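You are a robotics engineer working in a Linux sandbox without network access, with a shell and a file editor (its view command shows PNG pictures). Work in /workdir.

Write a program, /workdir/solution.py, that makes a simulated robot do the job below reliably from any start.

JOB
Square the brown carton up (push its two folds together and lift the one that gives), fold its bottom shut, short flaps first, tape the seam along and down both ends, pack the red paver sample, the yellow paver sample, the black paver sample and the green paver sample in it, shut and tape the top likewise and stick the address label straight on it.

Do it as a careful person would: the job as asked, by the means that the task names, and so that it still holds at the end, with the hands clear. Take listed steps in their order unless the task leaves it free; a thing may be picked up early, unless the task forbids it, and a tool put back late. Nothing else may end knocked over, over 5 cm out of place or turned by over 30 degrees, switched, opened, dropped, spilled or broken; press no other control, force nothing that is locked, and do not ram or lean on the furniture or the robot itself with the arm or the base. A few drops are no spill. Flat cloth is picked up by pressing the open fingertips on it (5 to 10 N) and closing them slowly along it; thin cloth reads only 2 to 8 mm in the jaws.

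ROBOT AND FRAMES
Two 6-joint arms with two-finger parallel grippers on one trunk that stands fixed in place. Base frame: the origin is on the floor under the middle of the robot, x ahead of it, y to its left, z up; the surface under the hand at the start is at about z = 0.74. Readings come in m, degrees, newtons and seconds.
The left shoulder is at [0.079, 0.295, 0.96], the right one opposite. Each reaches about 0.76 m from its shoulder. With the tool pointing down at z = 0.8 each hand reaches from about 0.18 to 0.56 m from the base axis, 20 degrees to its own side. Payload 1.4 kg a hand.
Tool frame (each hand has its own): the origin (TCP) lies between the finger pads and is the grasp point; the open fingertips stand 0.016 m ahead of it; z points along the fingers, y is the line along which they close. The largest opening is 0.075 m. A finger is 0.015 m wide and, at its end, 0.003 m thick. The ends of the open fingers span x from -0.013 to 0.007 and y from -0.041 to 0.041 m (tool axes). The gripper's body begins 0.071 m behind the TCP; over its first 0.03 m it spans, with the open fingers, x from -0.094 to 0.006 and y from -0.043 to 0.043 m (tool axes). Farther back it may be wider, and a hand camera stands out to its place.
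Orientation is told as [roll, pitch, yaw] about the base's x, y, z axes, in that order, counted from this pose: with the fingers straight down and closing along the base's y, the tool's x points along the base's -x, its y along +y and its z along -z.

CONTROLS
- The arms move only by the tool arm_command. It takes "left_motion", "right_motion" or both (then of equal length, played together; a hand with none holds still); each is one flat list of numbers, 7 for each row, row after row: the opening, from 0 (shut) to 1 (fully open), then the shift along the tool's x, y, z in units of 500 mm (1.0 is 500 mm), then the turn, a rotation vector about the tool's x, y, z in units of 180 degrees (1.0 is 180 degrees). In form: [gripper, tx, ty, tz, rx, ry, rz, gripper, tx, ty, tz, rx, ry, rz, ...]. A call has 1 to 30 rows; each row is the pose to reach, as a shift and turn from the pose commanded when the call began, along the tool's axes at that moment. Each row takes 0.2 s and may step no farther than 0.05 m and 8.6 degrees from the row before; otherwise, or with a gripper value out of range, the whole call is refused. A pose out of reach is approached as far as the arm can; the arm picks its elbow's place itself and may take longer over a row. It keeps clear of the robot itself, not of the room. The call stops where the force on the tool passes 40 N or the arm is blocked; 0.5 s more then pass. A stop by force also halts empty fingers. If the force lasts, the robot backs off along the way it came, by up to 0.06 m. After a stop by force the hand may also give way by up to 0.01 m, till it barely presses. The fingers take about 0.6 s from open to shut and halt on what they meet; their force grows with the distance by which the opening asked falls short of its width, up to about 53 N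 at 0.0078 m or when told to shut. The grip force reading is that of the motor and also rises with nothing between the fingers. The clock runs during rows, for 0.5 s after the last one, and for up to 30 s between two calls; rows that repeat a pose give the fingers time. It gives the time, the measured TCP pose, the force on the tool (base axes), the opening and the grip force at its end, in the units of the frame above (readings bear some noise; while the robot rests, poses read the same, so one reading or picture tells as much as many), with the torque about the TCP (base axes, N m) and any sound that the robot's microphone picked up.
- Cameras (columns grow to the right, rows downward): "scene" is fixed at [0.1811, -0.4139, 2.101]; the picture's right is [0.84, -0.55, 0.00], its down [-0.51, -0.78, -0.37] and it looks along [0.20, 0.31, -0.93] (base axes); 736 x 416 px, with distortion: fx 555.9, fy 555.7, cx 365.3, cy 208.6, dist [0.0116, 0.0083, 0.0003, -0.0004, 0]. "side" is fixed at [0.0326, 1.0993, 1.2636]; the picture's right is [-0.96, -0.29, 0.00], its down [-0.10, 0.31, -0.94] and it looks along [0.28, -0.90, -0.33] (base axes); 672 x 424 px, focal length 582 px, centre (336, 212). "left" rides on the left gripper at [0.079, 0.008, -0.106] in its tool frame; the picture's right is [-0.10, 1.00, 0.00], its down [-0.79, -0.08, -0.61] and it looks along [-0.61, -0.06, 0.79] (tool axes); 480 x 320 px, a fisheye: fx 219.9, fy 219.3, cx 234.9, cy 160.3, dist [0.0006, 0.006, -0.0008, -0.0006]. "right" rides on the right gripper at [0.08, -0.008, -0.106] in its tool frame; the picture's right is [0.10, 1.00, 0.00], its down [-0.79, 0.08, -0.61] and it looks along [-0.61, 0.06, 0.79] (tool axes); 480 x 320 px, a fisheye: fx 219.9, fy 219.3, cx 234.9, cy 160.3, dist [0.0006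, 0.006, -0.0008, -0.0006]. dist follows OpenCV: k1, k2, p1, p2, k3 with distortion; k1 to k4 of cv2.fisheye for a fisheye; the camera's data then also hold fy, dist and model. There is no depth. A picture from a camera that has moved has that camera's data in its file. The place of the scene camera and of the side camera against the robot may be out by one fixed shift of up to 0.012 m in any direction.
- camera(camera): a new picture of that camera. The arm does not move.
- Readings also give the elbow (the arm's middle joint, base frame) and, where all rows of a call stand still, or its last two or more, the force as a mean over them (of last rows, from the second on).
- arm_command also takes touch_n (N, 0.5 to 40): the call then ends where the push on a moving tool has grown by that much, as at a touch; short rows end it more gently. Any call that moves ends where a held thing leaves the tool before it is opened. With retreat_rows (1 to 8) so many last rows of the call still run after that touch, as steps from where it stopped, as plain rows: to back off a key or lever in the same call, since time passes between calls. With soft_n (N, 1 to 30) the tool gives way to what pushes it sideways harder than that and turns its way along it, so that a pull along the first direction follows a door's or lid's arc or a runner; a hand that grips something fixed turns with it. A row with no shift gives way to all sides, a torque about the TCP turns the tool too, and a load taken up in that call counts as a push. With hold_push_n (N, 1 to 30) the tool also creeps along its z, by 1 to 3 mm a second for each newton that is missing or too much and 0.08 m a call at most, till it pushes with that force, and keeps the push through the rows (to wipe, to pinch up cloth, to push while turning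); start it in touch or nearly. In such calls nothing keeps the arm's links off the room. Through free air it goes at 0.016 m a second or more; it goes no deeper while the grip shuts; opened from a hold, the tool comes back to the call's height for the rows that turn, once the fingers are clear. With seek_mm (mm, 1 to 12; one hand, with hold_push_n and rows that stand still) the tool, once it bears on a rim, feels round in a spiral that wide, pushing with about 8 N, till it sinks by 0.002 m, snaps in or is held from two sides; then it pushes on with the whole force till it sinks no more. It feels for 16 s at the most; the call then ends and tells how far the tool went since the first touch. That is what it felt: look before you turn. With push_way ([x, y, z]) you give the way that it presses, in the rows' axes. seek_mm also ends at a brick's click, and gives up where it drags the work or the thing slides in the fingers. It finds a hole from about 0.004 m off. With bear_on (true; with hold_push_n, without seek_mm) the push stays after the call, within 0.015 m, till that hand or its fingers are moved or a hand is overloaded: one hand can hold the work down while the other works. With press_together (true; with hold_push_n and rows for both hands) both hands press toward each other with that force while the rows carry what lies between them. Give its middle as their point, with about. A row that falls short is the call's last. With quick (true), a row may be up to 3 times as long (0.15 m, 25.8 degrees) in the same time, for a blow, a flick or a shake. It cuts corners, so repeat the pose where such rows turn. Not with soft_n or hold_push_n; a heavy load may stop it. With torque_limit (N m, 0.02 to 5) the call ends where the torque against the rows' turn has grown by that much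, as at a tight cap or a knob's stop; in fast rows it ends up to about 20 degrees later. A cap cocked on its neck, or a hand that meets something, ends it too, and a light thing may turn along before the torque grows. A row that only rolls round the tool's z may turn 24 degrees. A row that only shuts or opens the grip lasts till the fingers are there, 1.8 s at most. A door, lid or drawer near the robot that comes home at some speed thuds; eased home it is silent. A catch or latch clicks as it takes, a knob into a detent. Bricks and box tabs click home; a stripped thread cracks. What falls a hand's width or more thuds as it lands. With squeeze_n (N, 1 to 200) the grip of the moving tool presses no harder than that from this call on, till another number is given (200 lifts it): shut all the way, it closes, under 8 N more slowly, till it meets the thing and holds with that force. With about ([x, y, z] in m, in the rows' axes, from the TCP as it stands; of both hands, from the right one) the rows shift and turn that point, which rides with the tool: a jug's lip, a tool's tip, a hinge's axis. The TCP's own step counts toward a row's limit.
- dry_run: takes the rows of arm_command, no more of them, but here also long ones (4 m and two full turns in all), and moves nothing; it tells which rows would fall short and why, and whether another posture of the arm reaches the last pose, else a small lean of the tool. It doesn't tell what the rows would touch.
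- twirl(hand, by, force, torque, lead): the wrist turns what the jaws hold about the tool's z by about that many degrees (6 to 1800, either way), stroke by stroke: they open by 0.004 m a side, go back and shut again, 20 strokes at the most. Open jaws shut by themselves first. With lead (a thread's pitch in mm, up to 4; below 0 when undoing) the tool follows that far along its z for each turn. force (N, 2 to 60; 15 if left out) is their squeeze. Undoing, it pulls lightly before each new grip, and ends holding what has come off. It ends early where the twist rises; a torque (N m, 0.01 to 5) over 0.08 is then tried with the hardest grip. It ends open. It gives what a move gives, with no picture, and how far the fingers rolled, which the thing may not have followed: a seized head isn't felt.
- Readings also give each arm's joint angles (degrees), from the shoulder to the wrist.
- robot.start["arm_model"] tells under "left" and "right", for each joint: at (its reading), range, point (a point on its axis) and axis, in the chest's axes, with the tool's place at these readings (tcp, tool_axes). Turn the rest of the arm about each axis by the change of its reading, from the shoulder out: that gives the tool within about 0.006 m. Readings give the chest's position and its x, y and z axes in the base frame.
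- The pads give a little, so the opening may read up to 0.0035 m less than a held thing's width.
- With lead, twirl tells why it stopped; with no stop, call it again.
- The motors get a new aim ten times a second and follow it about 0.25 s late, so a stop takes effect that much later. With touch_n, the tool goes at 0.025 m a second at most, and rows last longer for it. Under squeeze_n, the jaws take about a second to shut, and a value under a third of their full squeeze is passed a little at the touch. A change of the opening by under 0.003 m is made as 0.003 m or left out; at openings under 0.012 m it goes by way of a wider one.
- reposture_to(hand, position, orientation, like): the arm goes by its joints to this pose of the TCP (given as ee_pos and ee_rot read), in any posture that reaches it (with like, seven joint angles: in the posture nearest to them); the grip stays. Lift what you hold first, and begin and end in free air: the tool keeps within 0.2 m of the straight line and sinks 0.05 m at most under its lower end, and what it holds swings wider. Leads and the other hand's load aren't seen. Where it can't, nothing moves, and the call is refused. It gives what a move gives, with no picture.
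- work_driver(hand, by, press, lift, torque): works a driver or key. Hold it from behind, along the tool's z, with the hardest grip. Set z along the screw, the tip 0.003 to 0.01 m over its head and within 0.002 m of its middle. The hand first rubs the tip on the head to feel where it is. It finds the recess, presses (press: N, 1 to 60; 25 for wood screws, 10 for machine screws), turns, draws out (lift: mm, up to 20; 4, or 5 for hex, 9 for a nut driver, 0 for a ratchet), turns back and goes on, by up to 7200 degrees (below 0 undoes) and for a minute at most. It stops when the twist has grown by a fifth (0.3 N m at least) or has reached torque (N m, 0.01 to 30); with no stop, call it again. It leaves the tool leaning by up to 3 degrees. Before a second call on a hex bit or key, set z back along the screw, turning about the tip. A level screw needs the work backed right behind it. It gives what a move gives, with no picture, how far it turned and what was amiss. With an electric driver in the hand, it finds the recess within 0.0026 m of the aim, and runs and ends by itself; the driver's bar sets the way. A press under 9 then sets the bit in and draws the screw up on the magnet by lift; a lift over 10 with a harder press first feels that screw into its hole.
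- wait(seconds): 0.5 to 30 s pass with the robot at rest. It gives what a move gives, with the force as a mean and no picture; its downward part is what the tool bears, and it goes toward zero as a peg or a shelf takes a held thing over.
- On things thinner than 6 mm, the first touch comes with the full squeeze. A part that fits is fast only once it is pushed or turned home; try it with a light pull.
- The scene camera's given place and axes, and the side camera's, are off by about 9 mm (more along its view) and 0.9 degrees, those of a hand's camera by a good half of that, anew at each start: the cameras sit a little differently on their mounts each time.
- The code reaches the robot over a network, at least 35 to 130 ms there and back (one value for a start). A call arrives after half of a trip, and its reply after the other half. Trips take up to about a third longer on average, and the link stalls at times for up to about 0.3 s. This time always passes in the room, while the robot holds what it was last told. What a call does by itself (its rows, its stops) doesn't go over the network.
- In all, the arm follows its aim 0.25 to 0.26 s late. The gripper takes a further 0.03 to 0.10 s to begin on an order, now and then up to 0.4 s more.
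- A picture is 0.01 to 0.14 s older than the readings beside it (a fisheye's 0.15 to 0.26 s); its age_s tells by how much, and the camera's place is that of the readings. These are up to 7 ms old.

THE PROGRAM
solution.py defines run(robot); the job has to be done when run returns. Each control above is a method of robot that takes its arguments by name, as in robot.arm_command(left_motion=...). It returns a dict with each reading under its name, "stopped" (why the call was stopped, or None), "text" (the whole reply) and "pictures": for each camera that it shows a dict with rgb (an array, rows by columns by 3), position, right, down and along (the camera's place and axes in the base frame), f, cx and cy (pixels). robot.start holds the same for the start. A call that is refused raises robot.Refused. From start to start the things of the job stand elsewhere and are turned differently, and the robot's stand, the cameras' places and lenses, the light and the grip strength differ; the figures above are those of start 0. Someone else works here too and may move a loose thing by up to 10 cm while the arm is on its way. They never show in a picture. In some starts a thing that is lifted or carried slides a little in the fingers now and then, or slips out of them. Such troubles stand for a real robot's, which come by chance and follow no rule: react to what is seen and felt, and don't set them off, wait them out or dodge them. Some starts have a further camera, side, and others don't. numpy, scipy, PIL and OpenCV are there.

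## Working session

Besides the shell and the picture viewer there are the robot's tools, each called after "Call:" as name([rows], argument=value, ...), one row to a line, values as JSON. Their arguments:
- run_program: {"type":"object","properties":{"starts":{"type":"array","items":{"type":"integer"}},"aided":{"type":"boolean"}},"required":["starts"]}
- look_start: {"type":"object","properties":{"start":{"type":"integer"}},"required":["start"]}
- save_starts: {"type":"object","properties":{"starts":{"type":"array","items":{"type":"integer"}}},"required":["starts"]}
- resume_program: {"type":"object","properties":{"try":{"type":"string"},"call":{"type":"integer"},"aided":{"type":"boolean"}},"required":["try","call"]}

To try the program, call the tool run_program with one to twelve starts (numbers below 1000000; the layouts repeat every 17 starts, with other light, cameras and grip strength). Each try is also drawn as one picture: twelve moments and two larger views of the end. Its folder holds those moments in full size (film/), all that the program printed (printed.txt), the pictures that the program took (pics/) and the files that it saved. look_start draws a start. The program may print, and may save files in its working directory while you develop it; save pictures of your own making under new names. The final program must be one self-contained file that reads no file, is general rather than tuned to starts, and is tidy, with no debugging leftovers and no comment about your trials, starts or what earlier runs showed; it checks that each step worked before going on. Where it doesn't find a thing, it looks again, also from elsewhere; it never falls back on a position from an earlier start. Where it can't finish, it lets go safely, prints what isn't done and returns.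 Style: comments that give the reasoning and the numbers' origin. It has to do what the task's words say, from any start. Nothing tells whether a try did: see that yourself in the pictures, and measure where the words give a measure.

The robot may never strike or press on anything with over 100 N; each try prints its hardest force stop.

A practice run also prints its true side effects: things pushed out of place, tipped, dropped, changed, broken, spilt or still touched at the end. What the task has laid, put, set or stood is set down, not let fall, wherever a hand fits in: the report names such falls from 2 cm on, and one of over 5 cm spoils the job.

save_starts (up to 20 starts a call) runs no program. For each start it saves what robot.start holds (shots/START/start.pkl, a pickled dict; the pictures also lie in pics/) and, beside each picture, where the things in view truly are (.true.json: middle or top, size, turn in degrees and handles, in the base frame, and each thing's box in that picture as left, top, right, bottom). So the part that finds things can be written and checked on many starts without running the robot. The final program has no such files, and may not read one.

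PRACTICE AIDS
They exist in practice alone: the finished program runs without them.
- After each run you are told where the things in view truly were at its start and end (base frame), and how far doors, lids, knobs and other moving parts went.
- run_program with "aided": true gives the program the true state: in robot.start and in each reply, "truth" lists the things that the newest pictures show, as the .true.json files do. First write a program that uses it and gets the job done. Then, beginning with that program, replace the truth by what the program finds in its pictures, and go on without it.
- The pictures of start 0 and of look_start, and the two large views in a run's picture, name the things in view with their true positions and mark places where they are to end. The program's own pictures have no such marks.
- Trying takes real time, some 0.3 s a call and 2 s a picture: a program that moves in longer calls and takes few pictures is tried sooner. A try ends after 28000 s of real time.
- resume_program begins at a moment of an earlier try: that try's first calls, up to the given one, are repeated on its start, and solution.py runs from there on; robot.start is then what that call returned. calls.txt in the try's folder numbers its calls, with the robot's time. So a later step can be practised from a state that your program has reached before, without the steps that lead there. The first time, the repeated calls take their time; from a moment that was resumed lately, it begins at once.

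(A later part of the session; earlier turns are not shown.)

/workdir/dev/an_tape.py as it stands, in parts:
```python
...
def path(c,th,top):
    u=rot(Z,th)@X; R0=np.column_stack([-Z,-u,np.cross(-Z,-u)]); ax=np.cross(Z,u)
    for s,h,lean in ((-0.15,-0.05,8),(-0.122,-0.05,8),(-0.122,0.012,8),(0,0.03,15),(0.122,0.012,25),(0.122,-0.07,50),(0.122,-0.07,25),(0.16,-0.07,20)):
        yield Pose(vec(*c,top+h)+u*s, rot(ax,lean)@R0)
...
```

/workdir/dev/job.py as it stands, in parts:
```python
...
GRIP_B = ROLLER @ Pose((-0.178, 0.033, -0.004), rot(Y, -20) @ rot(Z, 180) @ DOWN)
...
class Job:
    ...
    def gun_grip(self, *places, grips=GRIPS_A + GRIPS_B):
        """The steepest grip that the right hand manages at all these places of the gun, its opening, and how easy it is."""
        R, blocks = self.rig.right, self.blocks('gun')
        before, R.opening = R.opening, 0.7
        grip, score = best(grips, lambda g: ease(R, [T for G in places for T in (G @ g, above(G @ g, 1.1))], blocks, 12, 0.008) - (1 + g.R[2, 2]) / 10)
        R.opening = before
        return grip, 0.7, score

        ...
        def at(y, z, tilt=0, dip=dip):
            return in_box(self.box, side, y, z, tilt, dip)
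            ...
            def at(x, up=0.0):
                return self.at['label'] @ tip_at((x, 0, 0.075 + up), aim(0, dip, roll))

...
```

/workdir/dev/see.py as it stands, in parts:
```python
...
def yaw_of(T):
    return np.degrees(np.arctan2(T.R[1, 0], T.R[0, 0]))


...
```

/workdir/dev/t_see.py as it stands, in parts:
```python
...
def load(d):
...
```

```bash
cd /workdir; cat dev/core.py; cat dev/harness.py
```

```text
import re
from reg import *

PARK = vec(-75, 5, 90, 70, 90, 0)
SURVEY = {'left': [[-45, 12, 124, 49, 53, 52], [1, 39, 83, 58, 50, 63], [9, -11, 144, 18, 77, 111], [38, 5, 118, 35, 115, 50], [27, 22, 91, 52, 109, 26], [19, 42, 51, 81, 119, 41], [26, 12, 130, -9, 110, -83], [13, 34, 70, 73, 65, -105], [4, 44, 67, 78, 55, -88]],
          'right': [[-47, 17, 116, 41, 49, 42], [0, 7, 128, 36, 51, 86], [36, 19, 78, 82, 117, 49], [24, 25, 73, 62, 104, 33], [12, 33, 63, 71, 59, -37], [41, 0, 136, 21, 124, -109], [20, 0, 141, -2, 95, -107], [0, 35, 70, 71, 60, -112], [-20, 34, 81, 80, 75, -102]]}
FLEX = vec(0, 0.05, 0.05, 0.27, 0.1, 0.1)
PLAY = vec(0.16, 0.07, 0.07, 0.07, 0.07, 0.07)
DRAG = vec(0.35, 0.7, 0.8, 1.4, 1.2, 1.3)
STIFF = vec(80, 80, 80, 10, 10, 10)
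TIP = vec(-0.003, 0, 0.014)
MARKS = np.array([[3.5, -40.1, 15.1], [3.5, 40.1, 15.1], [3.3, -62.3, -70.8], [4.0, 63.4, -63.2]]) / 1000


class Failed(Exception):
    pass


class Upset(Failed):
    pass


def weight_torque(kin, q, masses):
    T, P, A = kin.frames(q)
    tau = np.zeros(6)
    for j, m, c in masses(T, P):
        d = c - P[:j + 1]
        tau[:j + 1] += 9.81 * m * (A[:j + 1, 1] * d[:, 0] - A[:j + 1, 0] * d[:, 1])
    return tau


def link_masses(T, P):
    return ((1, 1.2, (P[1] + P[2]) / 2), (2, 0.9, (P[2] + P[3]) / 2), (3, 0.45, (P[3] + P[4]) / 2),
            (4, 0.4, P[4]), (5, 0.7, T @ vec(-0.044, 0, -0.09)))


def pushing(T, force, point):
    T = Pose(T.p, T.R)
    T.bears = (-np.asarray(force, float), point)
    return T


def steps(a, b, v=0.2, w=35, least=1):
    d, ang = a.gap(b)
    fa, fb = getattr(a, 'bears', None), getattr(b, 'bears', None)
    point = (fb or fa or (0, 0 * Z))[1]
    fa, fb = (f[0] if f else 0 * Z for f in (fa, fb))
    n = max(int(max(d / (v * 0.2), ang / (w * 0.2), np.linalg.norm(fb - fa) / 3)) + 1, least)
    return [pushing(a.toward(b, t), -fa - t * (fb - fa), point) for t in np.arange(1, n + 1) / n]


def through(start, poses, v=0.2, w=35):
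    out = []
    for T in poses:
        out += steps(out[-1] if out else start, T, v, w)
    return out


class Arm:
    def __init__(self, side, reading):
        self.side, self.kin = side, Kinematics(side)
        self.offset, self.base, self.mount = np.zeros(6), Pose(), None
        self.opening = 1.0
        self.load, self.carried = (0.0, 0 * Z), np.zeros((0, 4))
        self.bias, self.lead = np.zeros(6), np.zeros(6)
        self.read(reading)
        self.cmd, self.first, self.unsure = self.motor, self.q, True
        self.goal = self.at

    def read(self, r):
        s = self.side
        if s + '_ee_pos' in r:
            self.motor = Pose(r[s + '_ee_pos'], rpy_to_R(r[s + '_ee_rot']))
            q = self.kin.inverse(self.motor)
            rough = np.array(r[s + '_joint angles'])[[0, 1, 3, 4, 5, 6]]
            self.q = rough if q is None or np.abs(q - rough).max() > 0.3 else (q + rough) / 2
            self.force, self.torque = np.array(r[s + '_ft_force']), np.array(r[s + '_ft_torque'])
            self.width, self.squeeze = r[s + '_grip_width'], r[s + '_grasp_force']

    def load_torque(self, q, push=None):
        T, P, A = self.kin.frames(q)
        tau = np.zeros(6)
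        for force, point in ((-9.81 * self.load[0] * Z, self.load[1]), push or (0 * Z, 0 * Z)):
            tau += (np.cross(T @ point - P, force) * A).sum(1)
        return tau

    def bend(self, q):
        return self.offset + FLEX * (weight_torque(self.kin, q, link_masses) + self.load_torque(q))

    def pose_of(self, q):
        return self.base @ self.kin.forward(q + self.bend(q))

    @property
    def at(self):
        return self.pose_of(self.q)

    @property
    def miss(self):
        return self.at.gap(self.goal)[0]

    def joints_for(self, T):
        q = self.kin.inverse(self.base.inv() @ T)
        return None if q is None else q - self.bend(q)

    def margin(self, T):
        q = self.kin.inverse(self.base.inv() @ T)
        if q is None:
            return -99.0
        q = q - self.offset
        return min((q - self.kin.LOW).min(), (self.kin.HIGH - q).min(), q[2] - 22)

    def give(self, T):
        """Compliance matrix (m / N) of the soft joints at the fingertip."""
        tool, P, A = self.kin.frames(self.kin.inverse(self.base.inv() @ T))
        J = np.cross(A, tool @ TIP - P)
        return J.T / STIFF @ J

    def line(self, *poses, v=0.2, w=35):
        return through(self.goal, poses, v, w)

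    def swing(self, T, v=0.2, w=35, start=None):
        q0, q1 = self.joints_for(start or self.goal), self.joints_for(T)
        if q1 is None:
            raise Failed('the %s hand cannot reach %s' % (self.side, T))
        P = [self.pose_of(q0 + (q1 - q0) * t) for t in np.linspace(0, 1, 9)]
        d, ang = np.max([a.gap(b) for a, b in zip(P, P[1:])], 0) * 8
        n = int(max(d / (v * 0.2), ang / (w * 0.2))) + 1
        return [self.pose_of(q0 + (q1 - q0) * (i + 1) / n) for i in range(n)]

    def motor_rows(self, path, rest):
        """Poses to command so that the hand truly follows the path."""
        last = self.joints_for(self.goal)
        rows = []
        for T in path + [path[-1]] * rest:
            q = self.joints_for(T)
            if q is None:
                raise Failed('the %s hand cannot reach %s' % (self.side, T))
            if last is not None:
                self.lead = np.clip(self.lead + 3 * (q - last), -DRAG, DRAG)
            if rest and len(rows) == len(path) + rest - 1:
                self.lead = np.zeros(6)
            last = q
            q = q + self.lead + self.bias - np.degrees(self.load_torque(q, getattr(T, 'bears', None)) / STIFF)
            q = np.clip(q, np.maximum(self.kin.LOW + 0.3, [-999, -999, 17, -999, -999, -999]), self.kin.HIGH - 0.3)
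            rows.append(self.kin.forward(q))
        return rows


class Rig:
    def __init__(self, robot):
        self.robot = robot
        self.left, self.right = Arm('left', robot.start), Arm('right', robot.start)
        self.arms = (self.left, self.right)
        self.scene_pose = None
        self.heard = ''

    def other(self, arm):
        return self.left if arm is self.right else self.right

    def call(self, name, **kw):
        r = getattr(self.robot, name)(**kw)
        self.heard += str(r.get('heard') or '')
        for a in self.arms:
            a.read(r)
        return r

    def send(self, rows, **kw):
        """Play motor poses, 30 rows a call; the reason if the robot stopped them."""
        while True:
            fine = {a: [a.cmd] for a in rows}
            for row in zip(*rows.values()):
                d, ang = np.max([p[-1].gap(T) for p, T in zip(fine.values(), row)], 0)
                k = int(max(d / 0.048, ang / 8.3)) + 1
                for p, T in zip(fine.values(), row):
                    p += [p[-1].toward(T, j / k) for j in range(1, k + 1)]
            total = len(p) - 1
            size = -(-total // -(-total // 30))
            motion = {}
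            for a, p in fine.items():
                D = [a.cmd.inv() @ T for T in p[1:size + 1]]
                motion[a.side + '_motion'] = [float(x) for T in D for x in (a.opening, *(T.p / 0.5), *(rotvec(T.R) / np.pi))]
            reply = self.call('arm_command', **motion, **kw)
            stop, short = reply['stopped'], re.search(r'(left|right) hand out of reach.*?row (\d+).*?short by ([\d.]+) m', reply['text'])
            if short and not stop:      # such a row is the call's last, and its command ends somewhere on its way
                row = int(short.group(2))
                for a, p in fine.items():
                    left_over = float(short.group(3)) / (p[row].gap(p[row - 1])[0] + 1e-6) * (a.side == short.group(1))
                    a.cmd, a.goal, a.lead, a.unsure = p[row].toward(p[row - 1], min(left_over, 1)), a.at, np.zeros(6), True
                return short.group(0)
            if not stop:
                for a, p in fine.items():
                    a.cmd = p[size]
                if size == total:
                    return None
                rows = {a: p[size + 1:] for a, p in fine.items()}
                continue
            # Any stop sets the commands of both hands to where the hands are.
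            row = re.search(r'row (\d+)', stop)
            row = min(int(row.group(1)), size) if row else size
            idle = {a: a.cmd for a in self.arms if a not in rows}
            for a in self.arms:
                a.cmd, a.unsure = a.motor, True
            if 'left the tool' in stop and not any(a.load[0] for a in rows):     # a flap leaves the fingers often
                rows = {a: p[row:] for a, p in fine.items()}
                rows.update({a: [T] * (total + 1 - row) for a, T in idle.items()})
                continue
            for a, p in fine.items():
                if "row's line" in stop:
                    line = [S.toward(T, t) for S, T in zip(p, p[1:row + 1]) for t in np.linspace(0, 1, 11)]
                    a.cmd = min(line, key=lambda T: np.linalg.norm(T.p - a.motor.p))
                a.goal, a.lead = a.at, np.zeros(6)
            for a, T in idle.items():
                if T.gap(a.cmd)[0] > 0.008:
                    self.send({a: [T] * 2})
                else:
                    a.goal = a.at
            return stop

    def move(self, paths, rest=2, **kw):
        n = max(len(p) for p in paths.values())
        stop = self.send({a: a.motor_rows(list(p) + [p[-1]] * (n - len(p)), rest) for a, p in paths.items()}, **kw)
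        if not stop:
            for a, p in paths.items():
                a.goal = p[-1]
        for a in paths:
            if a.load[0] and (a.width < 0.012 or 'left the tool' in (stop or '')):
                raise Upset('the %s hand lost its load' % a.side)
        ends = {a: (p[-1], *getattr(p[-1], 'bears', (0 * Z, TIP))) for a, p in paths.items()}
        if 'blocked' in (stop or '') and any(np.linalg.norm(force) > 9 for _, force, _ in ends.values()):
            return self.move({a: a.line(pushing(T, -0.85 * force, point)) for a, (T, force, point) in ends.items()})
        return stop

    def go(self, arm, *poses, v=0.2, w=35, **kw):
        return self.move({arm: arm.line(*poses, v=v, w=w)}, **kw)

    def both(self, *pairs, v=0.2, w=35, **kw):
        """Both hands pass their poses, given as (left, right), at the same moments."""
        paths = {a: [a.goal] for a in self.arms}
        for pair in pairs:
            n = max(len(steps(p[-1], T, v, w)) for p, T in zip(paths.values(), pair))
            for p, T in zip(paths.values(), pair):
                p += steps(p[-1], T, v, w, n)
        return self.move({a: p[1:] for a, p in paths.items()}, **kw)

    def jump(self, arm, T, **kw):
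        return self.move({arm: arm.swing(T)}, **kw)

    def grip(self, arm, opening, rows=3, **kw):
        arm.opening = opening
        return self.move({arm: [arm.goal] * rows}, rest=0, **kw)

    def trim(self, *arms, tol=0.0015, tries=2):
        """Take out what friction and load left between the goal and the hand (free air only)."""
        for _ in range(tries):
            off = [a for a in arms if a.miss > tol or a.at.gap(a.goal)[1] > 1.0]
            if not off:
                return
            for a in off:
                e = a.joints_for(a.goal) - a.q
                a.lead = np.clip(4 * e, -DRAG, DRAG)
                a.bias += e - np.clip(e, -DRAG, DRAG)
            self.move({a: [a.goal] * 2 for a in off})

    def resync(self, arm):
        """Commands are relative; where the last one is not known exactly, an absolute one (in free air) makes it known."""
        if not arm.unsure:
            return
        q = arm.joints_for(arm.goal) - np.degrees(arm.load_torque(arm.q) / STIFF)
        T = arm.kin.forward(q)
        try:
            self.call('reposture_to', hand=arm.side, position=T.p.tolist(), orientation=[float(x) for x in R_to_rpy(T.R)], like=np.insert(q, 2, 0).tolist())
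        except self.robot.Refused:
            return
        arm.cmd, arm.bias, arm.lead, arm.unsure = T, np.zeros(6), np.zeros(6), False

    def look(self, camera):
        p = Picture(self.call('camera', camera=camera)['pictures'][camera])
        for a in self.arms:
            if a.side == camera:
                p.q, p.lag = a.q, np.tanh((a.q - a.kin.inverse(a.cmd)) / 0.3)
                if a.mount is None:
                    a.mount = a.motor.inv() @ p.pose
                p.pose = a.pose_of(a.q + PLAY * p.lag) @ a.mount
        if camera == 'scene' and self.scene_pose:
            p.pose = self.scene_pose
        return p

    def park(self, *arms):
        self.move({a: a.swing(a.pose_of(PARK)) for a in arms or self.arms})


def finger_marks(pictures):
    """Pixels of the two fingertips and the fingers' two outer corners; the hand stays put in its own pictures."""
    g = np.percentile(np.array([p.rgb.max(-1) for p in pictures], np.float32), 85, axis=0)
    g = cv2.resize(g.astype(np.float32), None, fx=4, fy=4, interpolation=cv2.INTER_CUBIC)
    dark, light = np.median(g[1080:1200, 760:1160]), np.median(g[200:400, 500:1400])
    n, lab = cv2.connectedComponents((g < 0.55 * dark + 0.45 * light).astype(np.uint8))
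    hand = lab == np.bincount(lab[1080:1200, 760:1160].ravel(), minlength=n)[1:].argmax() + 1
    v, u = np.nonzero(hand[:1100])
    marks = []
    for side, dv, du in ((-1, 1, 0), (1, 1, 0), (-1, 0, 1), (1, 0, 1)):
        half = (u - 940) * side > 0
        s = (-dv * v + du * side * u)[half]
        top = s > s.max() - 4
        marks.append((u[half][top].mean(), v[half][top].mean()))
    return (np.array(marks) + 0.5) / 4 - 0.5


def level_hit(T, rays, z=TABLE):
    d = rays @ T.R.T
    return (T.p + d * ((z - T.p[2]) / d[:, 2])[:, None])[:, :2]


def calibrate(rig, scene, shots):
    """Fit the scene camera's pose and each arm's joint zeros, base and camera mount to the pictures."""
    grid = Grid()
    ref = texture(scene, grid)[0]
    given = scene.pose
    mounts = {a: a.mount for a in rig.arms}
    marks = {a: shots[a][0].local_rays(finger_marks(shots[a])) for a in rig.arms}
    spread = np.r_[[0.009] * 3, [0.012] * 3, np.tile(np.r_[0.008, 0.015, 0.015, [0.04] * 3, [0.006] * 3, [0.008] * 3, 0.012, 0.012, 0.006, 0.004, 0.006], 2)]

    def apply(z):
        x = z * spread
        for a, y in zip(rig.arms, (x[6:23], x[23:])):
            a.offset, a.mount = np.degrees(y[:6]), nudged(mounts[a], y[6:12])
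            a.base = Pose().turned(X, np.degrees(y[15]), a.kin.base).turned(Y, np.degrees(y[16]) - 0.5, a.kin.base).shifted(y[12:15])
            # The hand's axes are read degrees off, its place only millimetres: so the likeliest base undoes the joints' shift.
            a.base = a.base.shifted(a.kin.forward(a.first).p - a.kin.forward(a.first + a.offset).p)
        return nudged(given, x[:6])

    def camera_pose(a, p):
        return a.pose_of(p.q + PLAY * p.lag) @ a.mount

    def misses(z):
        S = apply(z)
        return [level_hit(camera_pose(a, p), rays) - level_hit(S, seen) for a, p, rays, seen in pairs]

    def residual(z):
        out = [m.ravel() / 0.006 for m in misses(z)]
        for a in rig.arms:
            d = a.mount.inv() @ (MARKS if a is rig.right else MARKS[[1, 0, 3, 2]] * [1, -1, 1])
            out.append((d / np.linalg.norm(d, axis=1)[:, None] - marks[a]).ravel() / 0.002)
        return np.concatenate(out + [z])

    z = np.zeros(len(spread))
    for final in (False, True):
        scene.pose = apply(z)
        ref = texture(scene, grid)[0]
        pairs = []
        for a in rig.arms:
            for p in shots[a]:
                found = locate(p, ref, grid, camera_pose(a, p), final)
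                if found and len(found[1]) >= 20:
                    pick = np.random.default_rng(0).permutation(len(found[1]))[:60]
                    pairs.append((a, p, p.local_rays(found[1][pick]), scene.local_rays(scene.project(found[2][pick]))))
        for _ in range(3):
            z = least_squares(residual, z, max_nfev=4, loss='soft_l1', f_scale=2.0).x
            rms = np.array([np.sqrt((m ** 2).mean()) for m in misses(z)])
            if rms.max() < 0.003:
                break
            pairs.pop(rms.argmax())
    rig.scene_pose = scene.pose = apply(z)
    for a in rig.arms:
        a.goal = a.pose_of(a.kin.inverse(a.cmd))
        for p in shots[a]:
            p.pose = camera_pose(a, p)
    return min(sum(p[0] is a for p in pairs) for a in rig.arms)

"""Practice harness: logs, extra pictures, checkpoints."""
import sys, glob, os
os.environ.setdefault('OMP_NUM_THREADS', '1')
sys.path.insert(0, '/workdir/dev')
import job, core, see
from job import *
from dbg import *
from xh import body
cv2.setNumThreads(1)
HELP = ('look', 'travel', 'park', 'release', 'roll', 'look', 'views', 'carrying', '<lambda>', '<listcomp>', 'place_hands')
def where():
    f = sys._getframe(1)
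    while f and (not f.f_code.co_filename.endswith('job.py') or f.f_code.co_name in HELP): f = f.f_back
    return f'{f.f_code.co_name}:{f.f_lineno}' if f else '?'
def xyz(T): return '(%.3f %.3f %.0f)' % (*T.p[:2], yaw_of(T))
def true_pose(name, near):
    T = S['truth'] or []
    key = dict(label='address label', carton='brown carton', gun='red tape gun').get(name, 'paver sample')
    c = [t for t in T if t['name'] == key]
    if not c: return None
    t = min(c, key=lambda t: np.linalg.norm(np.array(t['centre'][:2]) - near.p[:2]))
    P = on_table(*t['centre'][:2], t['yaw'] + 90 * (name not in ('gun', 'carton')))
    return (P.along(0.1415, -0.051, 0) if name == 'gun' else P), t.get('tilt'), t['centre'][2]
J = dict(snaps={}, job=None)
_move, _spot, _box, _fit = Rig.move, Job.spot_in, Job.see_box, job.fit
def move(rig, paths, *a, **kw):
    j, w = J['job'], where(); heard = len(rig.heard)
    try: stop = _move(rig, paths, *a, **kw)
    except Failed as e: say(w, 'EXC', e); raise
    B = j.box or Pose()
    txt = [f"{a.side[0]} e{(B.R.T @ (a.at.p - a.goal.p) * 1000).round().astype(int)} F{(B.R.T @ a.force).round().astype(int)} w{a.width * 1000:.1f}" + (f" lag{a.cmd.gap(a.motor)[0] * 1000:.0f}" if a.cmd.gap(a.motor)[0] > 0.04 else '') for a in rig.arms if a in paths or np.abs(getattr(a.goal, 'bears', (0 * Z,))[0]).max() > 0]
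    if not w.startswith('survey'): say(w, *txt, 'STOP ' + stop[:90] if stop else '', rig.heard[heard:][:60])
    for key, cams in J['snaps'].items():
        if w.startswith(key): look(j, w.replace(':', ''), *cams)
    return stop
def look(j, tag, *cams):
    cams = [c for c in cams or ('side',) if c != 'side' or 'side' in J['cams']] or ['scene']
    snap(j.rig, tag, *cams)
    b = body()
    say('  snap', tag, b and xyz(b)[:-1] + ' z%.0f)' % (1000 * thing('brown carton left wall')['centre'][2]), angles())
def spot_in(j, pictures, name):
    ok = _spot(j, pictures, name)
    t = name in j.at and true_pose(name, j.at[name])
    say('  SEE', name, ok, name in j.at and xyz(j.at[name]), t and ('err', ((j.at[name].p - t[0].p)[:2] * 1000).round().astype(int), round(wrap(yaw_of(j.at[name]) - yaw_of(t[0]), 180)), 'tilt', t[1]), 'share %.2f' % J['share'])
    return ok
def fit_(pictures, kind, shape, guess, extra=(), **kw):
    r = _fit(pictures, kind, shape, guess, extra, **kw); J['share'] = r[2]
    if kind == 'white' and where().startswith('label'): say('  LABEL', xyz(J['job'].box.inv() @ r[0]), 'share %.2f' % r[2], thing('address label'))
    if extra:
        b = body(); c = thing('brown carton')
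        say('  FIT', where(), 'guess', xyz(guess), 'got', xyz(r[0]), np.round(r[1]), 'share %.2f' % r[2], 'true', b and xyz(b), c and (c['centre'], c['yaw'], c['tilt']), 'wall', wall()[0], angles())
    return r
Rig.move, Job.spot_in, job.fit = move, spot_in, fit_
def plan_of(j):
    out = []
    for name, step in j.steps():
        out += [(name + ' short', j.fold_short_flaps), (name + ' long', j.fold_long_flaps)] if step == j.shut else [(name, step)]
    return out
def make(last=99, snaps={}, hook=None, ends=('scene', 'side')):
    @guarded
    def run(robot):
        J['snaps'], first = snaps, 0
        if robot.start.get('time_s', 0) > 0:
            key = np.r_[robot.start['time_s'], robot.start['left_ee_pos'], robot.start['right_ee_pos']]
            found = min(glob.glob('/workdir/runs/*/ck_*.key'), key=lambda f: np.abs(np.loadtxt(f) - key).max())
            run_, name = found.split('/')[-2], found.split('/')[-1][3:-4]
            j = restore(run_, name, robot); first = int(name); J['cams'] = j.cams; say('resumed', found, np.abs(np.loadtxt(found) - key).max())
        else:
            j = S['obj'] = Job(robot); j.cams = J['cams'] = list(robot.start['pictures'])
        J['job'] = j
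        for a in j.rig.arms: a.unsure = getattr(a, 'unsure', False)
        for k, v in vars(Job(robot)).items(): vars(j).setdefault(k, v)
        if hook: hook(j)
        for i, (name, step) in list(enumerate(plan_of(j)))[first:last + 1]:
            say('=== STEP', i, name)
            try: step()
            except Exception as e:
                print('FAILED', i, name, [f'{f.name}:{f.lineno}' for f in traceback.extract_tb(e.__traceback__) if f.filename.endswith('job.py')], repr(e)[:120])
                say(traceback.format_exc()[-500:]); look(j, 'fail', 'scene', 'side', 'left', 'right'); checkpoint('crash', j)
                return
            if name.startswith('tape') and J.get('legs'):
                L = j.rig.left; L.opening = 1
                try: j.travel(L, j.box @ tip_at((-0.17, 0, j.H + 0.04), aim(0, 55))); look(j, 'leg%02d' % i, 'left'); j.park(L)
                except Failed as e: say('no leg view', e)
            if i: look(j, 'end%02d' % i, *ends)
            r = j.rig.call('wait', seconds=0.5)
            checkpoint('%02d' % (i + 1), j); np.savetxt('ck_%02d.key' % (i + 1), np.r_[r['time_s'], r['left_ee_pos'], r['right_ee_pos']])
        print('done to', last)
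    return run
```

```bash
cd /workdir; cat dev/show.py; for s in 122 130 131 134; do echo == $s; tail -12 runs/090_start$s/log.txt | cut -c1-220; done
```

```text
"""Compact view of a run's log: python dev/show.py RUN [from-regex] [max lines]"""
import sys, re, glob
d = sorted(glob.glob('/workdir/runs/' + (sys.argv[1] if len(sys.argv) > 1 else '') + '*'))[-1]
lines = open(d + '/log.txt').read().split('\n'); pat = sys.argv[2] if len(sys.argv) > 2 else ''; n = int(sys.argv[3]) if len(sys.argv) > 3 else 200
i = next((i for i, l in enumerate(lines) if re.search(pat, l)), 0); out = []
def flaps(l):
    v = dict(re.findall(r'(\w+)=(-?\d+)', l))
    return ' '.join(f'{k}{v[k]}' for k in ('lw', 'rbf', 'lbf', 'fbf', 'Kbf', 'rtf', 'ltf', 'ftf', 'Ktf') if k in v and (abs(int(v[k])) > 2 or k == 'lw'))
for l in lines[i:]:
    if not l.startswith('[') or 'checkpoint' in l and 'crash' in l or 'Traceback' in l: continue
    l = re.sub(r'\[ +', '[', re.sub(r' +', ' ', l))
    if ' snap ' in l:
        m = re.search(r'\((.*?)\)', l); t = ' | ' + (m.group(1).replace('0.', '.') if m else '') + ' ' + flaps(l)
        if out: out[-1] += t
        continue
    if ' ODD ' in l and 'stopped' in l: continue
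    if ' FIT ' in l: l = re.sub(r' wall .*', '', l)[:150].replace('0.', '.')
    out.append(l.replace('fold_right_flap', 'SR').replace('fold_left_flap', 'SL').replace('fold_long_flaps', 'G').replace("('err', array(", 'err').replace(' w0.0', '').rstrip()[:190])
print(d); print('\n'.join(out[:n]))
== 122
  File "/workdir/dev/job.py", line 400, in carrying
    return action(*args)
  File "/workdir/dev/job.py", line 1044, in pack
    if self.see_box(ALL_UP) < 0.02:     # half hidden under the arm, the box is seen only well enough to tell that it has been moved
       ~~~~~~~~~~~~^^^^^^^^
  File "/workdir/dev/job.py", line 188, in see_box
    raise Failed('the carton is not standing where it should')
core.Failed: the carton is not standing where it should

[289|604]   snap fail (0.405 -0.119 -58 z790) bw=93 lw=87 rw=87 rbf=90 Kbf=90 fbf=90 rtf=-0 Ktf=0 ftf=1 ltf=1
[289|604] checkpoint crash call 289 real 1243
[289|604] end real 1243
== 130
  File "/workdir/dev/job.py", line 400, in carrying
    return action(*args)
  File "/workdir/dev/job.py", line 1044, in pack
    if self.see_box(ALL_UP) < 0.02:     # half hidden under the arm, the box is seen only well enough to tell that it has been moved
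       ~~~~~~~~~~~~^^^^^^^^
  File "/workdir/dev/job.py", line 188, in see_box
    raise Failed('the carton is not standing where it should')
core.Failed: the carton is not standing where it should

[239|487]   snap fail (0.411 -0.119 -56 z790) bw=92 lw=88 rw=88 rbf=90 Kbf=90 fbf=90 rtf=-0 Ktf=-1 ftf=1 ltf=1
[239|487] checkpoint crash call 239 real 1067
[239|487] end real 1067
== 131
[281|583] ths, *a, **kw)
                ~~~~~^^^^^^^^^^^^^^^^^^^^^^
  File "/workdir/dev/core.py", line 221, in move
    stop = self.send({a: a.motor_rows(list(p) + [p[-1]] * (n - len(p)), rest) for a, p in paths.items()}, **kw)
                         ~~~~~~~~~~~~^^^^^^^^^^^^^^^^^^^^^^^^^^^^^^^^^^^^^^^^
  File "/workdir/dev/core.py", line 137, in motor_rows
    raise Failed('the %s hand cannot reach %s' % (self.side, T))
core.Failed: the left hand cannot reach (0.4846 -0.1407 0.9650 | 0.0 -44.0 -56.0)

[285|583]   snap fail (0.459 -0.108 -56 z790) bw=93 lw=87 rw=87 rbf=90 Kbf=90 fbf=90 rtf=0 Ktf=-0 ftf=1 ltf=0
[285|583] checkpoint crash call 285 real 1192
[285|583] end real 1192
== 134
    if not self.rig.move({arm: way(self.rig, arm, T, self.blocks(*skip))}):
           ~~~~~~~~~~~~~^^^^^^^^^^^^^^^^^^^^^^^^^^^^^^^^^^^^^^^^^^^^^^^^^^
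  File "/workdir/dev/harness.py", line 28, in move
    try: stop = _move(rig, paths, *a, **kw)
                ~~~~~^^^^^^^^^^^^^^^^^^^^^^
  File "/workdir/dev/core.py", line 227, in move
    raise Upset('the %s hand lost its load' % a.side)
core.Upset: the right hand lost its load

[336|669]   snap fail None bw=92 lw=88 lbf=90 Kbf=90 fbf=90 rbf=90 ltf=0 Ktf=-1
[336|669] checkpoint crash call 336 real 1342
[336|669] end real 1342
```

```bash
cd /workdir; python dev/show.py 090_start134 "STEP 6" 150 | cut -c1-150
```

```text
/workdir/runs/090_start134
[246|517] === STEP 6 tape the bottom
[247|522] nudge:462 l e[-9 2 -4] F[-1 0 14] w49.7 lag91 r e[2 -2 5] F[-4 -1 0]
[248|526] nudge:462 l e[-9 2 -4] F[-2 0 15] w49.7 lag91 r e[-6 0 -9] F[0 0 -1]
[249|530] nudge:464 l e[-9 1 -4] F[-2 0 14] w49.7 lag91 r e[-2 1 -1] F[0 2 -1]
[250|530] SEE gun True (0.605 -0.588 26) None share 0.98
[251|534] take:357 l e[-9 1 -4] F[-1 1 13] w49.7 lag91 r e[0 -1 1] F[-1 0 0] w53.0
[253|534] SEE gun True (0.605 -0.586 26) err[-4, 6]), 1, 'tilt', 0) share 0.96
[254|536] take:361 l e[-9 1 -4] F[-2 0 12] w49.7 lag91 r e[-1 -1 0] F[-4 0 -1] w53.0
[255|537] take:362 l e[-9 2 -4] F[-2 0 13] w49.7 lag91 r e[-2 -1 2] F[0 0 1] w53.0
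[256|538] take:362 l e[-9 2 -4] F[0 0 14] w49.7 lag91 r e[1 0 2] F[-1 0 1] w53.0
[257|540] take:364 l e[-9 2 -4] F[-1 0 13] w49.7 lag91 r e[1 -1 4] F[-2 0 1] w53.0
[258|542] take:366 l e[-9 2 -4] F[-1 0 13] w49.7 lag91 r e[3 -1 6] F[-1 -1 1] w53.0
[259|543] take:366 l e[-8 2 -4] F[-1 1 13] w49.7 lag91 r e[1 -1 4] F[0 -1 0] w53.0
[260|545] take:367 l e[-9 2 -4] F[-2 0 12] w49.7 lag91 r e[1 -1 4] F[1 0 0] w21.8
[261|546] take:372 l e[-9 1 -4] F[-1 0 14] w49.7 lag91 r e[0 -1 -7] F[5 -1 -5] w21.8
[262|548] put:389 l e[-9 1 -4] F[-1 0 13] w49.7 lag91 r e[2 -1 6] F[3 0 -2] w21.8
[263|549] put:390 l e[-9 1 -4] F[-1 0 13] w49.7 lag91 r e[1 -2 5] F[3 -1 -3] w21.8
[264|550] put:390 l e[-9 1 -4] F[-1 0 13] w49.7 lag91 r e[2 -1 -1] F[-4 0 -4] w21.8
[265|553] put:391 l e[-9 1 -4] F[0 -1 14] w49.7 lag91 r e[4 -1 7] F[2 0 -1] w21.8
[266|554] put:392 l e[-9 1 -4] F[-1 -1 13] w49.7 lag91 r e[2 1 7] F[-4 1 0] w52.8
[267|556] put:393 l e[-9 1 -4] F[-2 0 14] w49.7 lag91 r e[1 0 2] F[-2 0 0] w52.8
[269|556] SEE gun True (0.647 -0.640 25) err[-4, 5]), 1, 'tilt', 0) share 0.96
[270|562] nudge:462 l e[-9 2 -4] F[-1 0 14] w49.7 lag91 r e[1 -1 4] F[1 -1 1]
[271|566] nudge:462 l e[-9 2 -4] F[-1 1 14] w49.7 lag91 r e[-3 0 -7] F[6 2 -1]
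[272|570] nudge:464 l e[-9 2 -4] F[-1 0 13] w49.7 lag91 r e[-1 1 0] F[-1 -1 0]
[273|570] SEE gun True (0.599 -0.583 26) None share 0.98
[274|574] take:357 l e[-9 2 -4] F[-1 0 13] w49.7 lag91 r e[0 1 2] F[-4 0 -1] w52.3
[276|574] SEE gun True (0.599 -0.582 26) err[-4, 6]), 1, 'tilt', 0) share 0.96
[277|575] take:361 l e[-9 2 -4] F[-2 0 14] w49.7 lag91 r e[-1 0 1] F[1 0 1] w52.3
[278|577] take:362 l e[-9 2 -4] F[-2 0 12] w49.7 lag91 r e[-1 -1 1] F[-2 0 0] w52.3
[279|578] take:362 l e[-9 2 -4] F[-2 2 13] w49.7 lag91 r e[1 -1 3] F[0 0 0] w52.3
[280|580] take:364 l e[-9 2 -4] F[-2 0 14] w49.7 lag91 r e[1 -1 4] F[-6 0 1] w52.3
[281|581] take:366 l e[-9 2 -4] F[-1 0 13] w49.7 lag91 r e[2 0 4] F[2 0 0] w52.3
[282|582] take:366 l e[-8 2 -4] F[-1 0 14] w49.7 lag91 r e[1 -1 4] F[-5 0 1] w52.3
[283|584] take:367 l e[-8 2 -4] F[-1 0 13] w49.7 lag92 r e[1 -1 4] F[2 -1 1] w21.8
[284|586] take:372 l e[-9 2 -4] F[-1 0 14] w49.7 lag91 r e[-1 -1 -7] F[1 0 -5] w21.8
[285|587] put:389 l e[-9 2 -4] F[-3 -1 14] w49.7 lag91 r e[2 -1 3] F[-8 0 -5] w21.8
[286|589] put:390 l e[-9 1 -4] F[-1 0 13] w49.7 lag91 r e[1 -1 6] F[0 -1 -3] w21.8
[287|590] put:390 l e[-9 1 -4] F[-2 0 12] w49.7 lag91 r e[2 -1 0] F[-6 1 -5] w21.8
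[288|593] put:391 l e[-9 1 -4] F[-2 0 13] w49.7 lag91 r e[8 0 14] F[-5 -1 -2] w21.8
[289|594] put:392 l e[-8 1 -4] F[0 0 13] w49.7 lag92 r e[4 2 11] F[-11 0 1] w52.8
[290|596] put:393 l e[-8 1 -4] F[-2 1 13] w49.7 lag91 r e[-3 1 -7] F[5 0 -1] w52.8
[292|596] SEE gun True (0.650 -0.646 25) err[-3, 4]), 1, 'tilt', 0) share 0.95
[293|602] nudge:462 l e[-8 1 -4] F[-2 0 14] w49.7 lag91 r e[2 -1 6] F[5 1 1]
[294|606] nudge:462 l e[-8 1 -4] F[-3 0 14] w49.7 lag91 r e[-3 0 -5] F[5 0 -1]
[295|610] nudge:464 l e[-8 1 -4] F[-1 0 13] w49.7 lag91 r e[-1 0 1] F[1 0 2]
[296|610] SEE gun True (0.603 -0.589 25) None share 0.98
[297|614] take:357 l e[-8 1 -4] F[-2 1 13] w49.7 lag91 r e[1 0 3] F[-4 0 1] w52.8
[299|614] SEE gun True (0.603 -0.587 26) err[-4, 5]), 1, 'tilt', 0) share 0.96
[300|615] take:361 l e[-8 1 -4] F[-1 1 13] w49.7 lag91 r e[0 -1 2] F[-4 1 0] w52.8
[301|617] take:362 l e[-8 1 -4] F[-1 0 13] w49.7 lag91 r e[-2 -1 3] F[-4 0 1] w52.8
[302|618] take:362 l e[-8 1 -4] F[-2 0 13] w49.7 lag91 r e[4 0 5] F[2 -1 0] w52.8
[303|620] take:364 l e[-8 1 -4] F[-1 0 13] w49.7 lag91 r e[2 -1 5] F[-4 0 0] w52.8
[304|621] take:366 l e[-8 1 -4] F[-2 1 13] w49.7 lag91 r e[2 -2 4] F[-2 1 1] w52.8
[305|622] take:366 l e[-8 1 -4] F[0 0 13] w49.7 lag91 r e[1 -1 4] F[1 -1 1] w52.8
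[306|624] take:367 l e[-8 1 -4] F[-1 -1 12] w49.7 lag91 r e[1 -1 4] F[1 -1 1] w21.8
[307|626] take:372 l e[-8 1 -4] F[-2 0 13] w49.7 lag91 r e[0 -1 -7] F[2 -1 -4] w21.8
[308|627] put:389 l e[-8 1 -4] F[-1 0 13] w49.7 lag91 r e[1 -1 3] F[3 1 -3] w21.8
[309|629] put:390 l e[-8 1 -4] F[-2 1 12] w49.7 lag91 r e[4 -1 4] F[-1 1 -4] w21.8
[310|630] put:390 l e[-8 1 -4] F[-2 0 13] w49.7 lag91 r e[0 -1 1] F[-9 0 -5] w21.8
[311|632] put:391 l e[-8 1 -4] F[-1 0 14] w49.7 lag91 r e[5 -2 7] F[6 1 -2] w21.8
[312|634] put:392 l e[-8 1 -4] F[-1 1 13] w49.7 lag92 r e[3 2 6] F[-4 0 0] w52.8
[313|636] put:393 l e[-8 1 -4] F[-1 0 12] w49.7 lag92 r e[-1 1 -8] F[4 0 -1] w52.8
[315|636] SEE gun True (0.647 -0.639 25) err[-4, 6]), 1, 'tilt', 0) share 0.95
[316|641] nudge:462 l e[-8 1 -4] F[-1 1 13] w49.7 lag92 r e[2 -2 7] F[-3 0 1]
[317|646] nudge:462 l e[-8 1 -4] F[-2 0 13] w49.7 lag91 r e[-5 1 -8] F[2 0 -1]
[318|649] nudge:464 l e[-8 2 -4] F[-1 1 13] w49.7 lag92 r e[-1 1 0] F[0 0 -1]
[319|649] SEE gun True (0.600 -0.582 26) None share 0.98
[320|653] take:357 l e[-8 2 -4] F[-1 1 12] w49.7 lag92 r e[1 0 3] F[-3 0 0] w52.3
[322|653] SEE gun True (0.600 -0.581 26) err[-4, 6]), 1, 'tilt', 0) share 0.96
[323|655] take:361 l e[-8 2 -4] F[-1 0 13] w49.7 lag92 r e[2 -1 3] F[-3 -1 1] w52.3
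[324|656] take:362 l e[-8 2 -4] F[-2 1 13] w49.7 lag92 r e[2 -1 3] F[-4 0 -1] w52.3
[325|658] take:362 l e[-8 2 -4] F[-1 0 14] w49.7 lag92 r e[1 -1 3] F[-5 1 0] w52.3
[326|659] take:364 l e[-8 2 -4] F[-2 1 14] w49.7 lag92 r e[2 0 3] F[-1 1 1] w52.3
[327|661] take:366 l e[-8 2 -4] F[-1 0 12] w49.7 lag92 r e[2 0 3] F[-1 0 1] w52.3
[328|662] take:366 l e[-8 2 -4] F[-1 0 12] w49.7 lag92 r e[1 0 3] F[1 1 1] w52.3
[329|664] take:367 l e[-8 2 -4] F[-1 0 13] w49.7 lag92 r e[1 -1 3] F[1 -1 1] w21.8
[330|666] take:372 l e[-8 2 -4] F[-2 0 12] w49.7 lag92 r e[0 -1 -7] F[6 -1 -5] w21.8
[332|669] put:389 EXC the right hand lost its load
[332|669] ^^^^^^^^^^^^^^^ |  lw88 rbf90 lbf90 fbf90 Kbf90
[336|669] end real 1342
```

```bash
cd /workdir; python dev/show.py 090_start131 "STEP 7" 50 | cut -c1-170; python dev/show.py 090_start122 "STEP 8" 50 | cut -c1-170; grep -h "FIT pack" runs/090_*/log.txt | sed -e 's/.*FIT //' -e 's/guess.*share/share/' -e 's/true.*//' | sort | uniq -c | sort -k2,2 -k4,4n | head -40
```

```text
/workdir/runs/090_start131
[248|492] === STEP 7 turn the carton upright
[250|492] FIT see_box:186 guess (.417 -.143 -56) got (.417 -.143 -56) [. 9.] share .99 true None ([.354, -.195, .864], -56.0, 90)
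[251|498] clasp:972 l e[0 -2 0] F[-2 -1 0]
[252|505] clasp:972 r e[-1 -1 3] F[-2 -1 2]
[253|506] clasp:973 l e[2 2 3] F[-1 0 1] r e[-2 -3 -9] F[3 2 -1]
[254|507] clasp:974 l e[-1 1 0] F[-2 0 0] r e[-2 -2 -3] F[2 1 -1]
[255|508] clasp:974 l e[-2 1 -1] F[0 0 1] r e[1 1 -3] F[5 3 -2]
[256|510] clasp:975 l e[1 0 3] F[-10 -1 2] lag57 r e[-1 -1 -4] F[8 0 -3] lag46
[257|514] swing_over:992 l e[-1 0 0] F[-6 1 0] lag48 r e[-2 -1 -4] F[5 -2 -3]
[259|521] swing_over:995 l e[4 -5 8] F[-10 -1 1] lag48 r e[1 3 18] F[10 -1 5] lag49
[260|524] swing_over:996 l e[-1 -2 -3] F[1 0 -2] r e[-1 2 10] F[-2 -2 0]
[261|528] swing_over:999 r e[-2 1 1] F[1 1 0]
[262|535] turn_over:1006 l e[1 -4 1] F[2 0 1]
[264|535] FIT see_box:186 guess (.420 -.115 -56) got (.410 -.104 -57) [. 9.] share .95 true None ([.49, -.089, .79], -59.0, 90)
[265|537] turn_over:1009 l e[-2 -1 -14] F[6 1 0]
[266|538] turn_over:1011 l e[4 -1 2] F[4 2 1]
[267|545] clasp:972 l e[-5 -1 -4] F[-2 -1 0]
[268|550] clasp:972 r e[-1 0 -2] F[-4 -2 0]
[269|551] clasp:973 l e[1 2 3] F[0 -1 -1] r e[1 -3 -9] F[4 3 -3]
[270|552] clasp:974 l e[1 -1 3] F[-2 -1 0] r e[0 -3 -3] F[0 -1 -2]
[271|553] clasp:974 l e[1 2 2] F[0 -1 0] r e[1 0 -3] F[2 1 -2]
[272|555] clasp:975 l e[1 2 2] F[-8 -1 1] lag56 r e[-1 -1 -3] F[7 1 -2] lag45
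[273|559] swing_over:992 l e[0 2 1] F[-8 0 1] lag45 r e[-1 -1 -3] F[6 -1 -3]
[275|566] swing_over:995 l e[6 -6 10] F[-8 -2 3] lag46 r e[2 3 9] F[4 -3 0] lag50
[276|569] swing_over:996 l e[-1 -1 -3] F[1 1 -1] r e[1 1 10] F[-3 -2 1]
[277|573] swing_over:999 r e[-2 1 -2] F[2 0 1]
[278|580] turn_over:1006 l e[-1 -3 0] F[2 0 1]
[280|580] FIT see_box:186 guess (.420 -.115 -56) got (.452 -.093 -56) [-1. 9.] share .98 true None ([.521, -.062, .79], -57.0, 90)
[281|583] turn_over:1009 l e[4 0 13] F[-9 -1 0]
[281|583] turn_over:1011 EXC the left hand cannot reach (0.4846 -0.1407 0.9650 | 0.0 -44.0 -56.0)
[281|583] ths, *a, **kw) | .459 -.108 -56 z790 lw87 rbf90 fbf90 Kbf90
[285|583] end real 1192
/workdir/runs/090_start122
[270|582] === STEP 8 pack the red paver
[271|582] SEE red True (0.393 0.194 108) err[-4, 0]), 0, 'tilt', 0) share 0.92
[272|587] take:357 l e[-2 -2 -6] F[2 4 -3] w67.2
[274|587] SEE red True (0.394 0.194 108) err[-3, 0]), 0, 'tilt', 0) share 0.91
[275|588] take:361 l e[-1 -1 -1] F[-2 -2 1] w67.2
[276|590] take:362 l e[-1 0 0] F[-2 -3 0] w67.2
[277|591] take:362 l e[0 1 0] F[1 2 1] w67.2
[278|593] take:364 l e[-2 1 -1] F[-2 -2 1] w67.2
[279|594] take:366 l e[0 1 1] F[-1 -2 1] w67.2
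[280|596] take:366 l e[0 2 1] F[-2 -3 1] w67.2
[281|597] take:367 l e[0 2 1] F[-1 0 0] w44.7
[282|599] take:372 l e[0 0 -3] F[1 1 -4] w44.7
[283|599] FIT see_box:186 guess (.403 -.120 -58) got (.403 -.119 -57) [2. 9.] share .96 true None ([.469, -.076, .79], -58.0, 90)
[284|604] pack:1043 l e[-2 -5 8] F[-8 -2 -6] w44.7
[285|604] FIT see_box:186 guess (.403 -.119 -57) got (.403 -.117 -58) [3. 9.] share .52 true None ([.469, -.076, .79], -58.0, 90)
[285|604] ~~~~~~~~~~~~~^^^^^^^^^^^^^^^^^ | .405 -.119 -58 z790 lw87 rbf90 fbf90 Kbf90
[289|604] end real 1243
```

```bash
cd /workdir; ls runs/090_start134 | head -30; grep -h "SEE gun" runs/090_start134/log.txt | head -4 | cut -c1-120; for r in runs/090_*; do python - <<EOF
import sys,pickle,glob
sys.path.insert(0,'/workdir/dev')
import job
from job import *
f='$r/ck_02.pkl'
j=pickle.load(open(f,'rb'))[1]
G=j.gun_spot
print('$r', int('$r'[-3:])%17, 'spot', G.p[:2].round(3), round(yaw_of(G)), 'grip', (G@GRIP_B).p[:2].round(3), 'B ease %.2f'%j.gun_grip(G,grips=[GRIP_B])[2], 'at %.2f'%j.gun_grip(j.at['gun'],grips=[GRIP_B])[2], 'edge %.3f wall %.3f'%(j.edge,j.wall), 'flat', j.flat_spot.p[:2].round(2), round(yaw_of(j.flat_spot)), 'home', j.gun_home.p[:2].round(2), round(yaw_of(j.gun_home)))
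EOF
done; cat dev/plan.py
```

```text
calls.txt
ck_01.key
ck_01.pkl
ck_02.key
ck_02.pkl
ck_03.key
ck_03.pkl
ck_04.key
ck_04.pkl
ck_05.key
ck_05.pkl
ck_06.key
ck_06.pkl
ck_crash.pkl
film
film.png
log.txt
p004__scene.pk
p004__scene.png
p006__left.pk
p006__left.png
p007__right.pk
p007__right.png
p009__left.pk
p009__left.png
p010__right.pk
p010__right.png
p012__left.pk
p012__left.png
p013__right.pk
[32|45]   SEE gun True (0.577 -0.547 26) ('err', array([-4,  4]), 0, 'tilt', 0) share 0.90
[75|151]   SEE gun True (0.577 -0.545 27) ('err', array([-4,  5]), 1, 'tilt', 0) share 0.96
[91|173]   SEE gun True (0.650 -0.644 25) ('err', array([-4,  6]), 1, 'tilt', 0) share 0.95
[250|530]   SEE gun True (0.605 -0.588 26) None share 0.98
runs/090_start121 2 spot [ 0.645 -0.61 ] 25 grip [ 0.47  -0.655] B ease 0.99 at 0.86 edge 0.276 wall 0.720 flat [ 0.43 -0.13] -84 home [ 0.65 -0.53] -4
runs/090_start122 3 spot [ 0.435 -0.585] 25 grip [ 0.26 -0.63] B ease 0.99 at 0.99 edge 0.164 wall 0.644 flat [ 0.43 -0.19] -92 home [ 0.58 -0.51] 15
runs/090_start123 4 spot [ 0.448 -0.516] 40 grip [ 0.29  -0.605] B ease 0.99 at 0.99 edge 0.216 wall 0.708 flat [ 0.43 -0.13] -84 home [ 0.62 -0.42] 23
runs/090_start127 8 spot [ 0.538 -0.466] 40 grip [ 0.38  -0.555] B ease 0.99 at 0.99 edge 0.316 wall 0.804 flat [ 0.47 -0.09] -84 home [ 0.68 -0.49] 11
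runs/090_start128 9 spot [ 0.419 -0.478] 55 grip [ 0.29  -0.605] B ease 0.99 at 0.99 edge 0.224 wall 0.712 flat [ 0.43 -0.11] -84 home [ 0.59 -0.45] 10
runs/090_start129 10 spot [ 0.435 -0.635] 25 grip [ 0.26 -0.68] B ease 0.99 at 0.99 edge 0.172 wall 0.652 flat [ 0.43 -0.25] -92 home [ 0.57 -0.59] -13
runs/090_start130 11 spot [ 0.508 -0.516] 40 grip [ 0.35  -0.605] B ease 0.99 at 0.99 edge 0.268 wall 0.704 flat [ 0.45 -0.13] -84 home [ 0.62 -0.51] 24
runs/090_start131 12 spot [ 0.538 -0.466] 40 grip [ 0.38  -0.555] B ease 0.99 at 0.99 edge 0.320 wall 0.804 flat [ 0.47 -0.09] -84 home [ 0.68 -0.49] 11
runs/090_start132 13 spot [ 0.389 -0.478] 55 grip [ 0.26  -0.605] B ease 0.99 at 0.99 edge 0.220 wall 0.704 flat [ 0.43 -0.13] -84 home [ 0.62 -0.51] 17
runs/090_start133 14 spot [ 0.538 -0.541] 40 grip [ 0.38 -0.63] B ease 0.99 at 0.99 edge 0.316 wall 0.800 flat [ 0.43 -0.13] -84 home [ 0.68 -0.6 ] 10
runs/090_start134 15 spot [ 0.645 -0.635] 25 grip [ 0.47 -0.68] B ease 0.46 at -9.01 edge 0.216 wall 0.680 flat [ 0.43 -0.29] -92 home [ 0.58 -0.55] 27
runs/090_start135 16 spot [ 0.645 -0.635] 25 grip [ 0.47 -0.68] B ease 0.54 at 0.02 edge 0.220 wall 0.704 flat [ 0.43 -0.27] -92 home [ 0.64 -0.49] 31
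from shape import *

PLATFORM = (Pose((0.02, 0, 0.70)), vec(0.15, 0.6, 0.20))


def body_balls(arm, Q):
    """Centres (postures x balls x 3) and radii of the hand, its load and the two long links."""
    p, R, P, _ = arm.kin.chain(np.atleast_2d(Q) + arm.offset)
    hand = np.r_[hand_balls(arm.opening * 0.075), arm.carried]
    t = np.linspace(0.15, 1, 6)[:, None]
    links = [P[:, [i]] + t * (P[:, [i + 1]] - P[:, [i]]) for i in (1, 2)]
    centres = np.concatenate([p[:, None] + hand[:, :3] @ R.transpose(0, 2, 1), *links], 1)
    return arm.base @ centres, np.r_[hand[:, 3], [0.042] * 12]


def apart(arm, Q, other, P):
    """Room between the arms in postures Q and P (one, or as many), beyond what the robot's own guard insists on."""
    (C, r), (D, s) = body_balls(arm, Q), body_balls(other, P)
    r, s = (np.r_[x[:-12] + 0.01, [0.072] * 12] for x in (r, s))
    d2 = (C * C).sum(-1)[..., None] + (D * D).sum(-1)[:, None] - 2 * C @ D.transpose(0, 2, 1)
    return (np.sqrt(np.maximum(d2, 0)) - s - r[:, None]).min((1, 2))


def clearance(arm, Q, blocks, other=None, floor=True):
    C, r = body_balls(arm, Q)
    gap = C[..., 2] - TABLE + (0 if floor else 0.05 * (r < 0.01) + 0.01)
    for T, half in blocks:
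        d = np.abs((C - T.p) @ T.R) - half
        gap = np.minimum(gap, np.linalg.norm(np.maximum(d, 0), axis=-1) + np.minimum(d.max(-1), 0))
    gap = (gap - r).min(-1)
    return np.minimum(gap, apart(arm, Q, other, other.q)) if other else gap


def ease(arm, poses, blocks, margin=20.0, room=0.025):
    """1 where the arm has its margin to the joint limits and room to the blocks at all poses; below 0 where it can't be there."""
    Q = [arm.kin.inverse(arm.base.inv() @ T) for T in poses]
    if any(q is None for q in Q):
        return -9.0
    Q = np.array(Q) - arm.offset
    joints = arm.kin.room(Q).min() / margin
    return min(joints, 1.0, clearance(arm, Q, blocks + [PLATFORM], floor=False).min() / room) if joints > 0 else joints


def route(arm, T, blocks, other=None, room=0.028):
    """Joint-space corners of a way to T that keeps `room` from everything, less only near its two ends."""
    q0, q1 = arm.joints_for(arm.goal), arm.joints_for(T)
    if q1 is None:
        raise Failed('the %s hand cannot reach its place' % arm.side)
    ends = np.minimum(0.7 * clearance(arm, [q0, q1], blocks, other), clearance(arm, [q0, q1], blocks, other)) - 0.002
    reach = vec(0.4, 0.45, 0.35, 0.25, 0.2, 0.1) * np.pi / 180      # metres that a degree moves the hand
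    far = lambda a, b: np.linalg.norm((a - b) * reach, axis=-1)

    def free(a, b):
        Q = np.linspace(a, b, int(far(a, b) / 0.012) + 2)
        need = np.minimum(room, np.minimum(ends[0] + 0.15 * far(Q, q0), ends[1] + 0.15 * far(Q, q1)))
        return (clearance(arm, Q, blocks, other) >= need).all()

    if free(q0, q1):
        return [q1]
    # Corners to try: the two ends lifted or drawn back, the straight way with the shoulder raised, and random postures round it.
    backed = [arm.joints_for(E.along(0, 0, -back).shifted(0, 0, up)) for E in (arm.goal, T) for back in (0, 0.06) for up in (0.06, 0.12, 0.2)]
    backed = [q for q in backed if q is not None] + [q - lift * np.eye(6)[1] for q in np.linspace(q0, q1, 7) for lift in (10, 20, 32)]
    rng, n = np.random.default_rng(0), 900
    V = q0 + np.clip(rng.uniform(-0.3, 1.3, (n, 1)), 0, 1) * (q1 - q0) + rng.normal(0, 1, (n, 6)) * rng.choice([6, 12, 25], (n, 1))
    V = np.concatenate([np.reshape(backed, (-1, 6)), V])
    keep = (arm.kin.room(V) > 4) & (clearance(arm, V, blocks, other) > room)
    rank = (far(V, q0) + far(V, q1)) * (np.arange(len(V)) >= len(backed))
    V = V[keep][np.argsort(rank[keep])][:150]
    outs, ins = [v for v in V if free(q0, v)], [v for v in V if free(v, q1)]
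    pairs = sorted(((a, b) for a in outs for b in ins), key=lambda p: far(q0, p[0]) + far(*p) + far(p[1], q1))
    for a, b in pairs[:150] + pairs[150::9]:
        if free(a, b):
            return [a, b, q1] if far(a, b) else [a, q1]
    if room > 0.012:
        return route(arm, T, blocks, other, room / 2)
    raise Failed('the %s hand finds no free way' % arm.side)


def way(rig, arm, T, blocks):
    path = []
    for q in route(arm, T, blocks + [PLATFORM], rig.other(arm)):
        path += arm.swing(arm.pose_of(q), start=path[-1] if path else None)
    return path[:-1] + [T]
```

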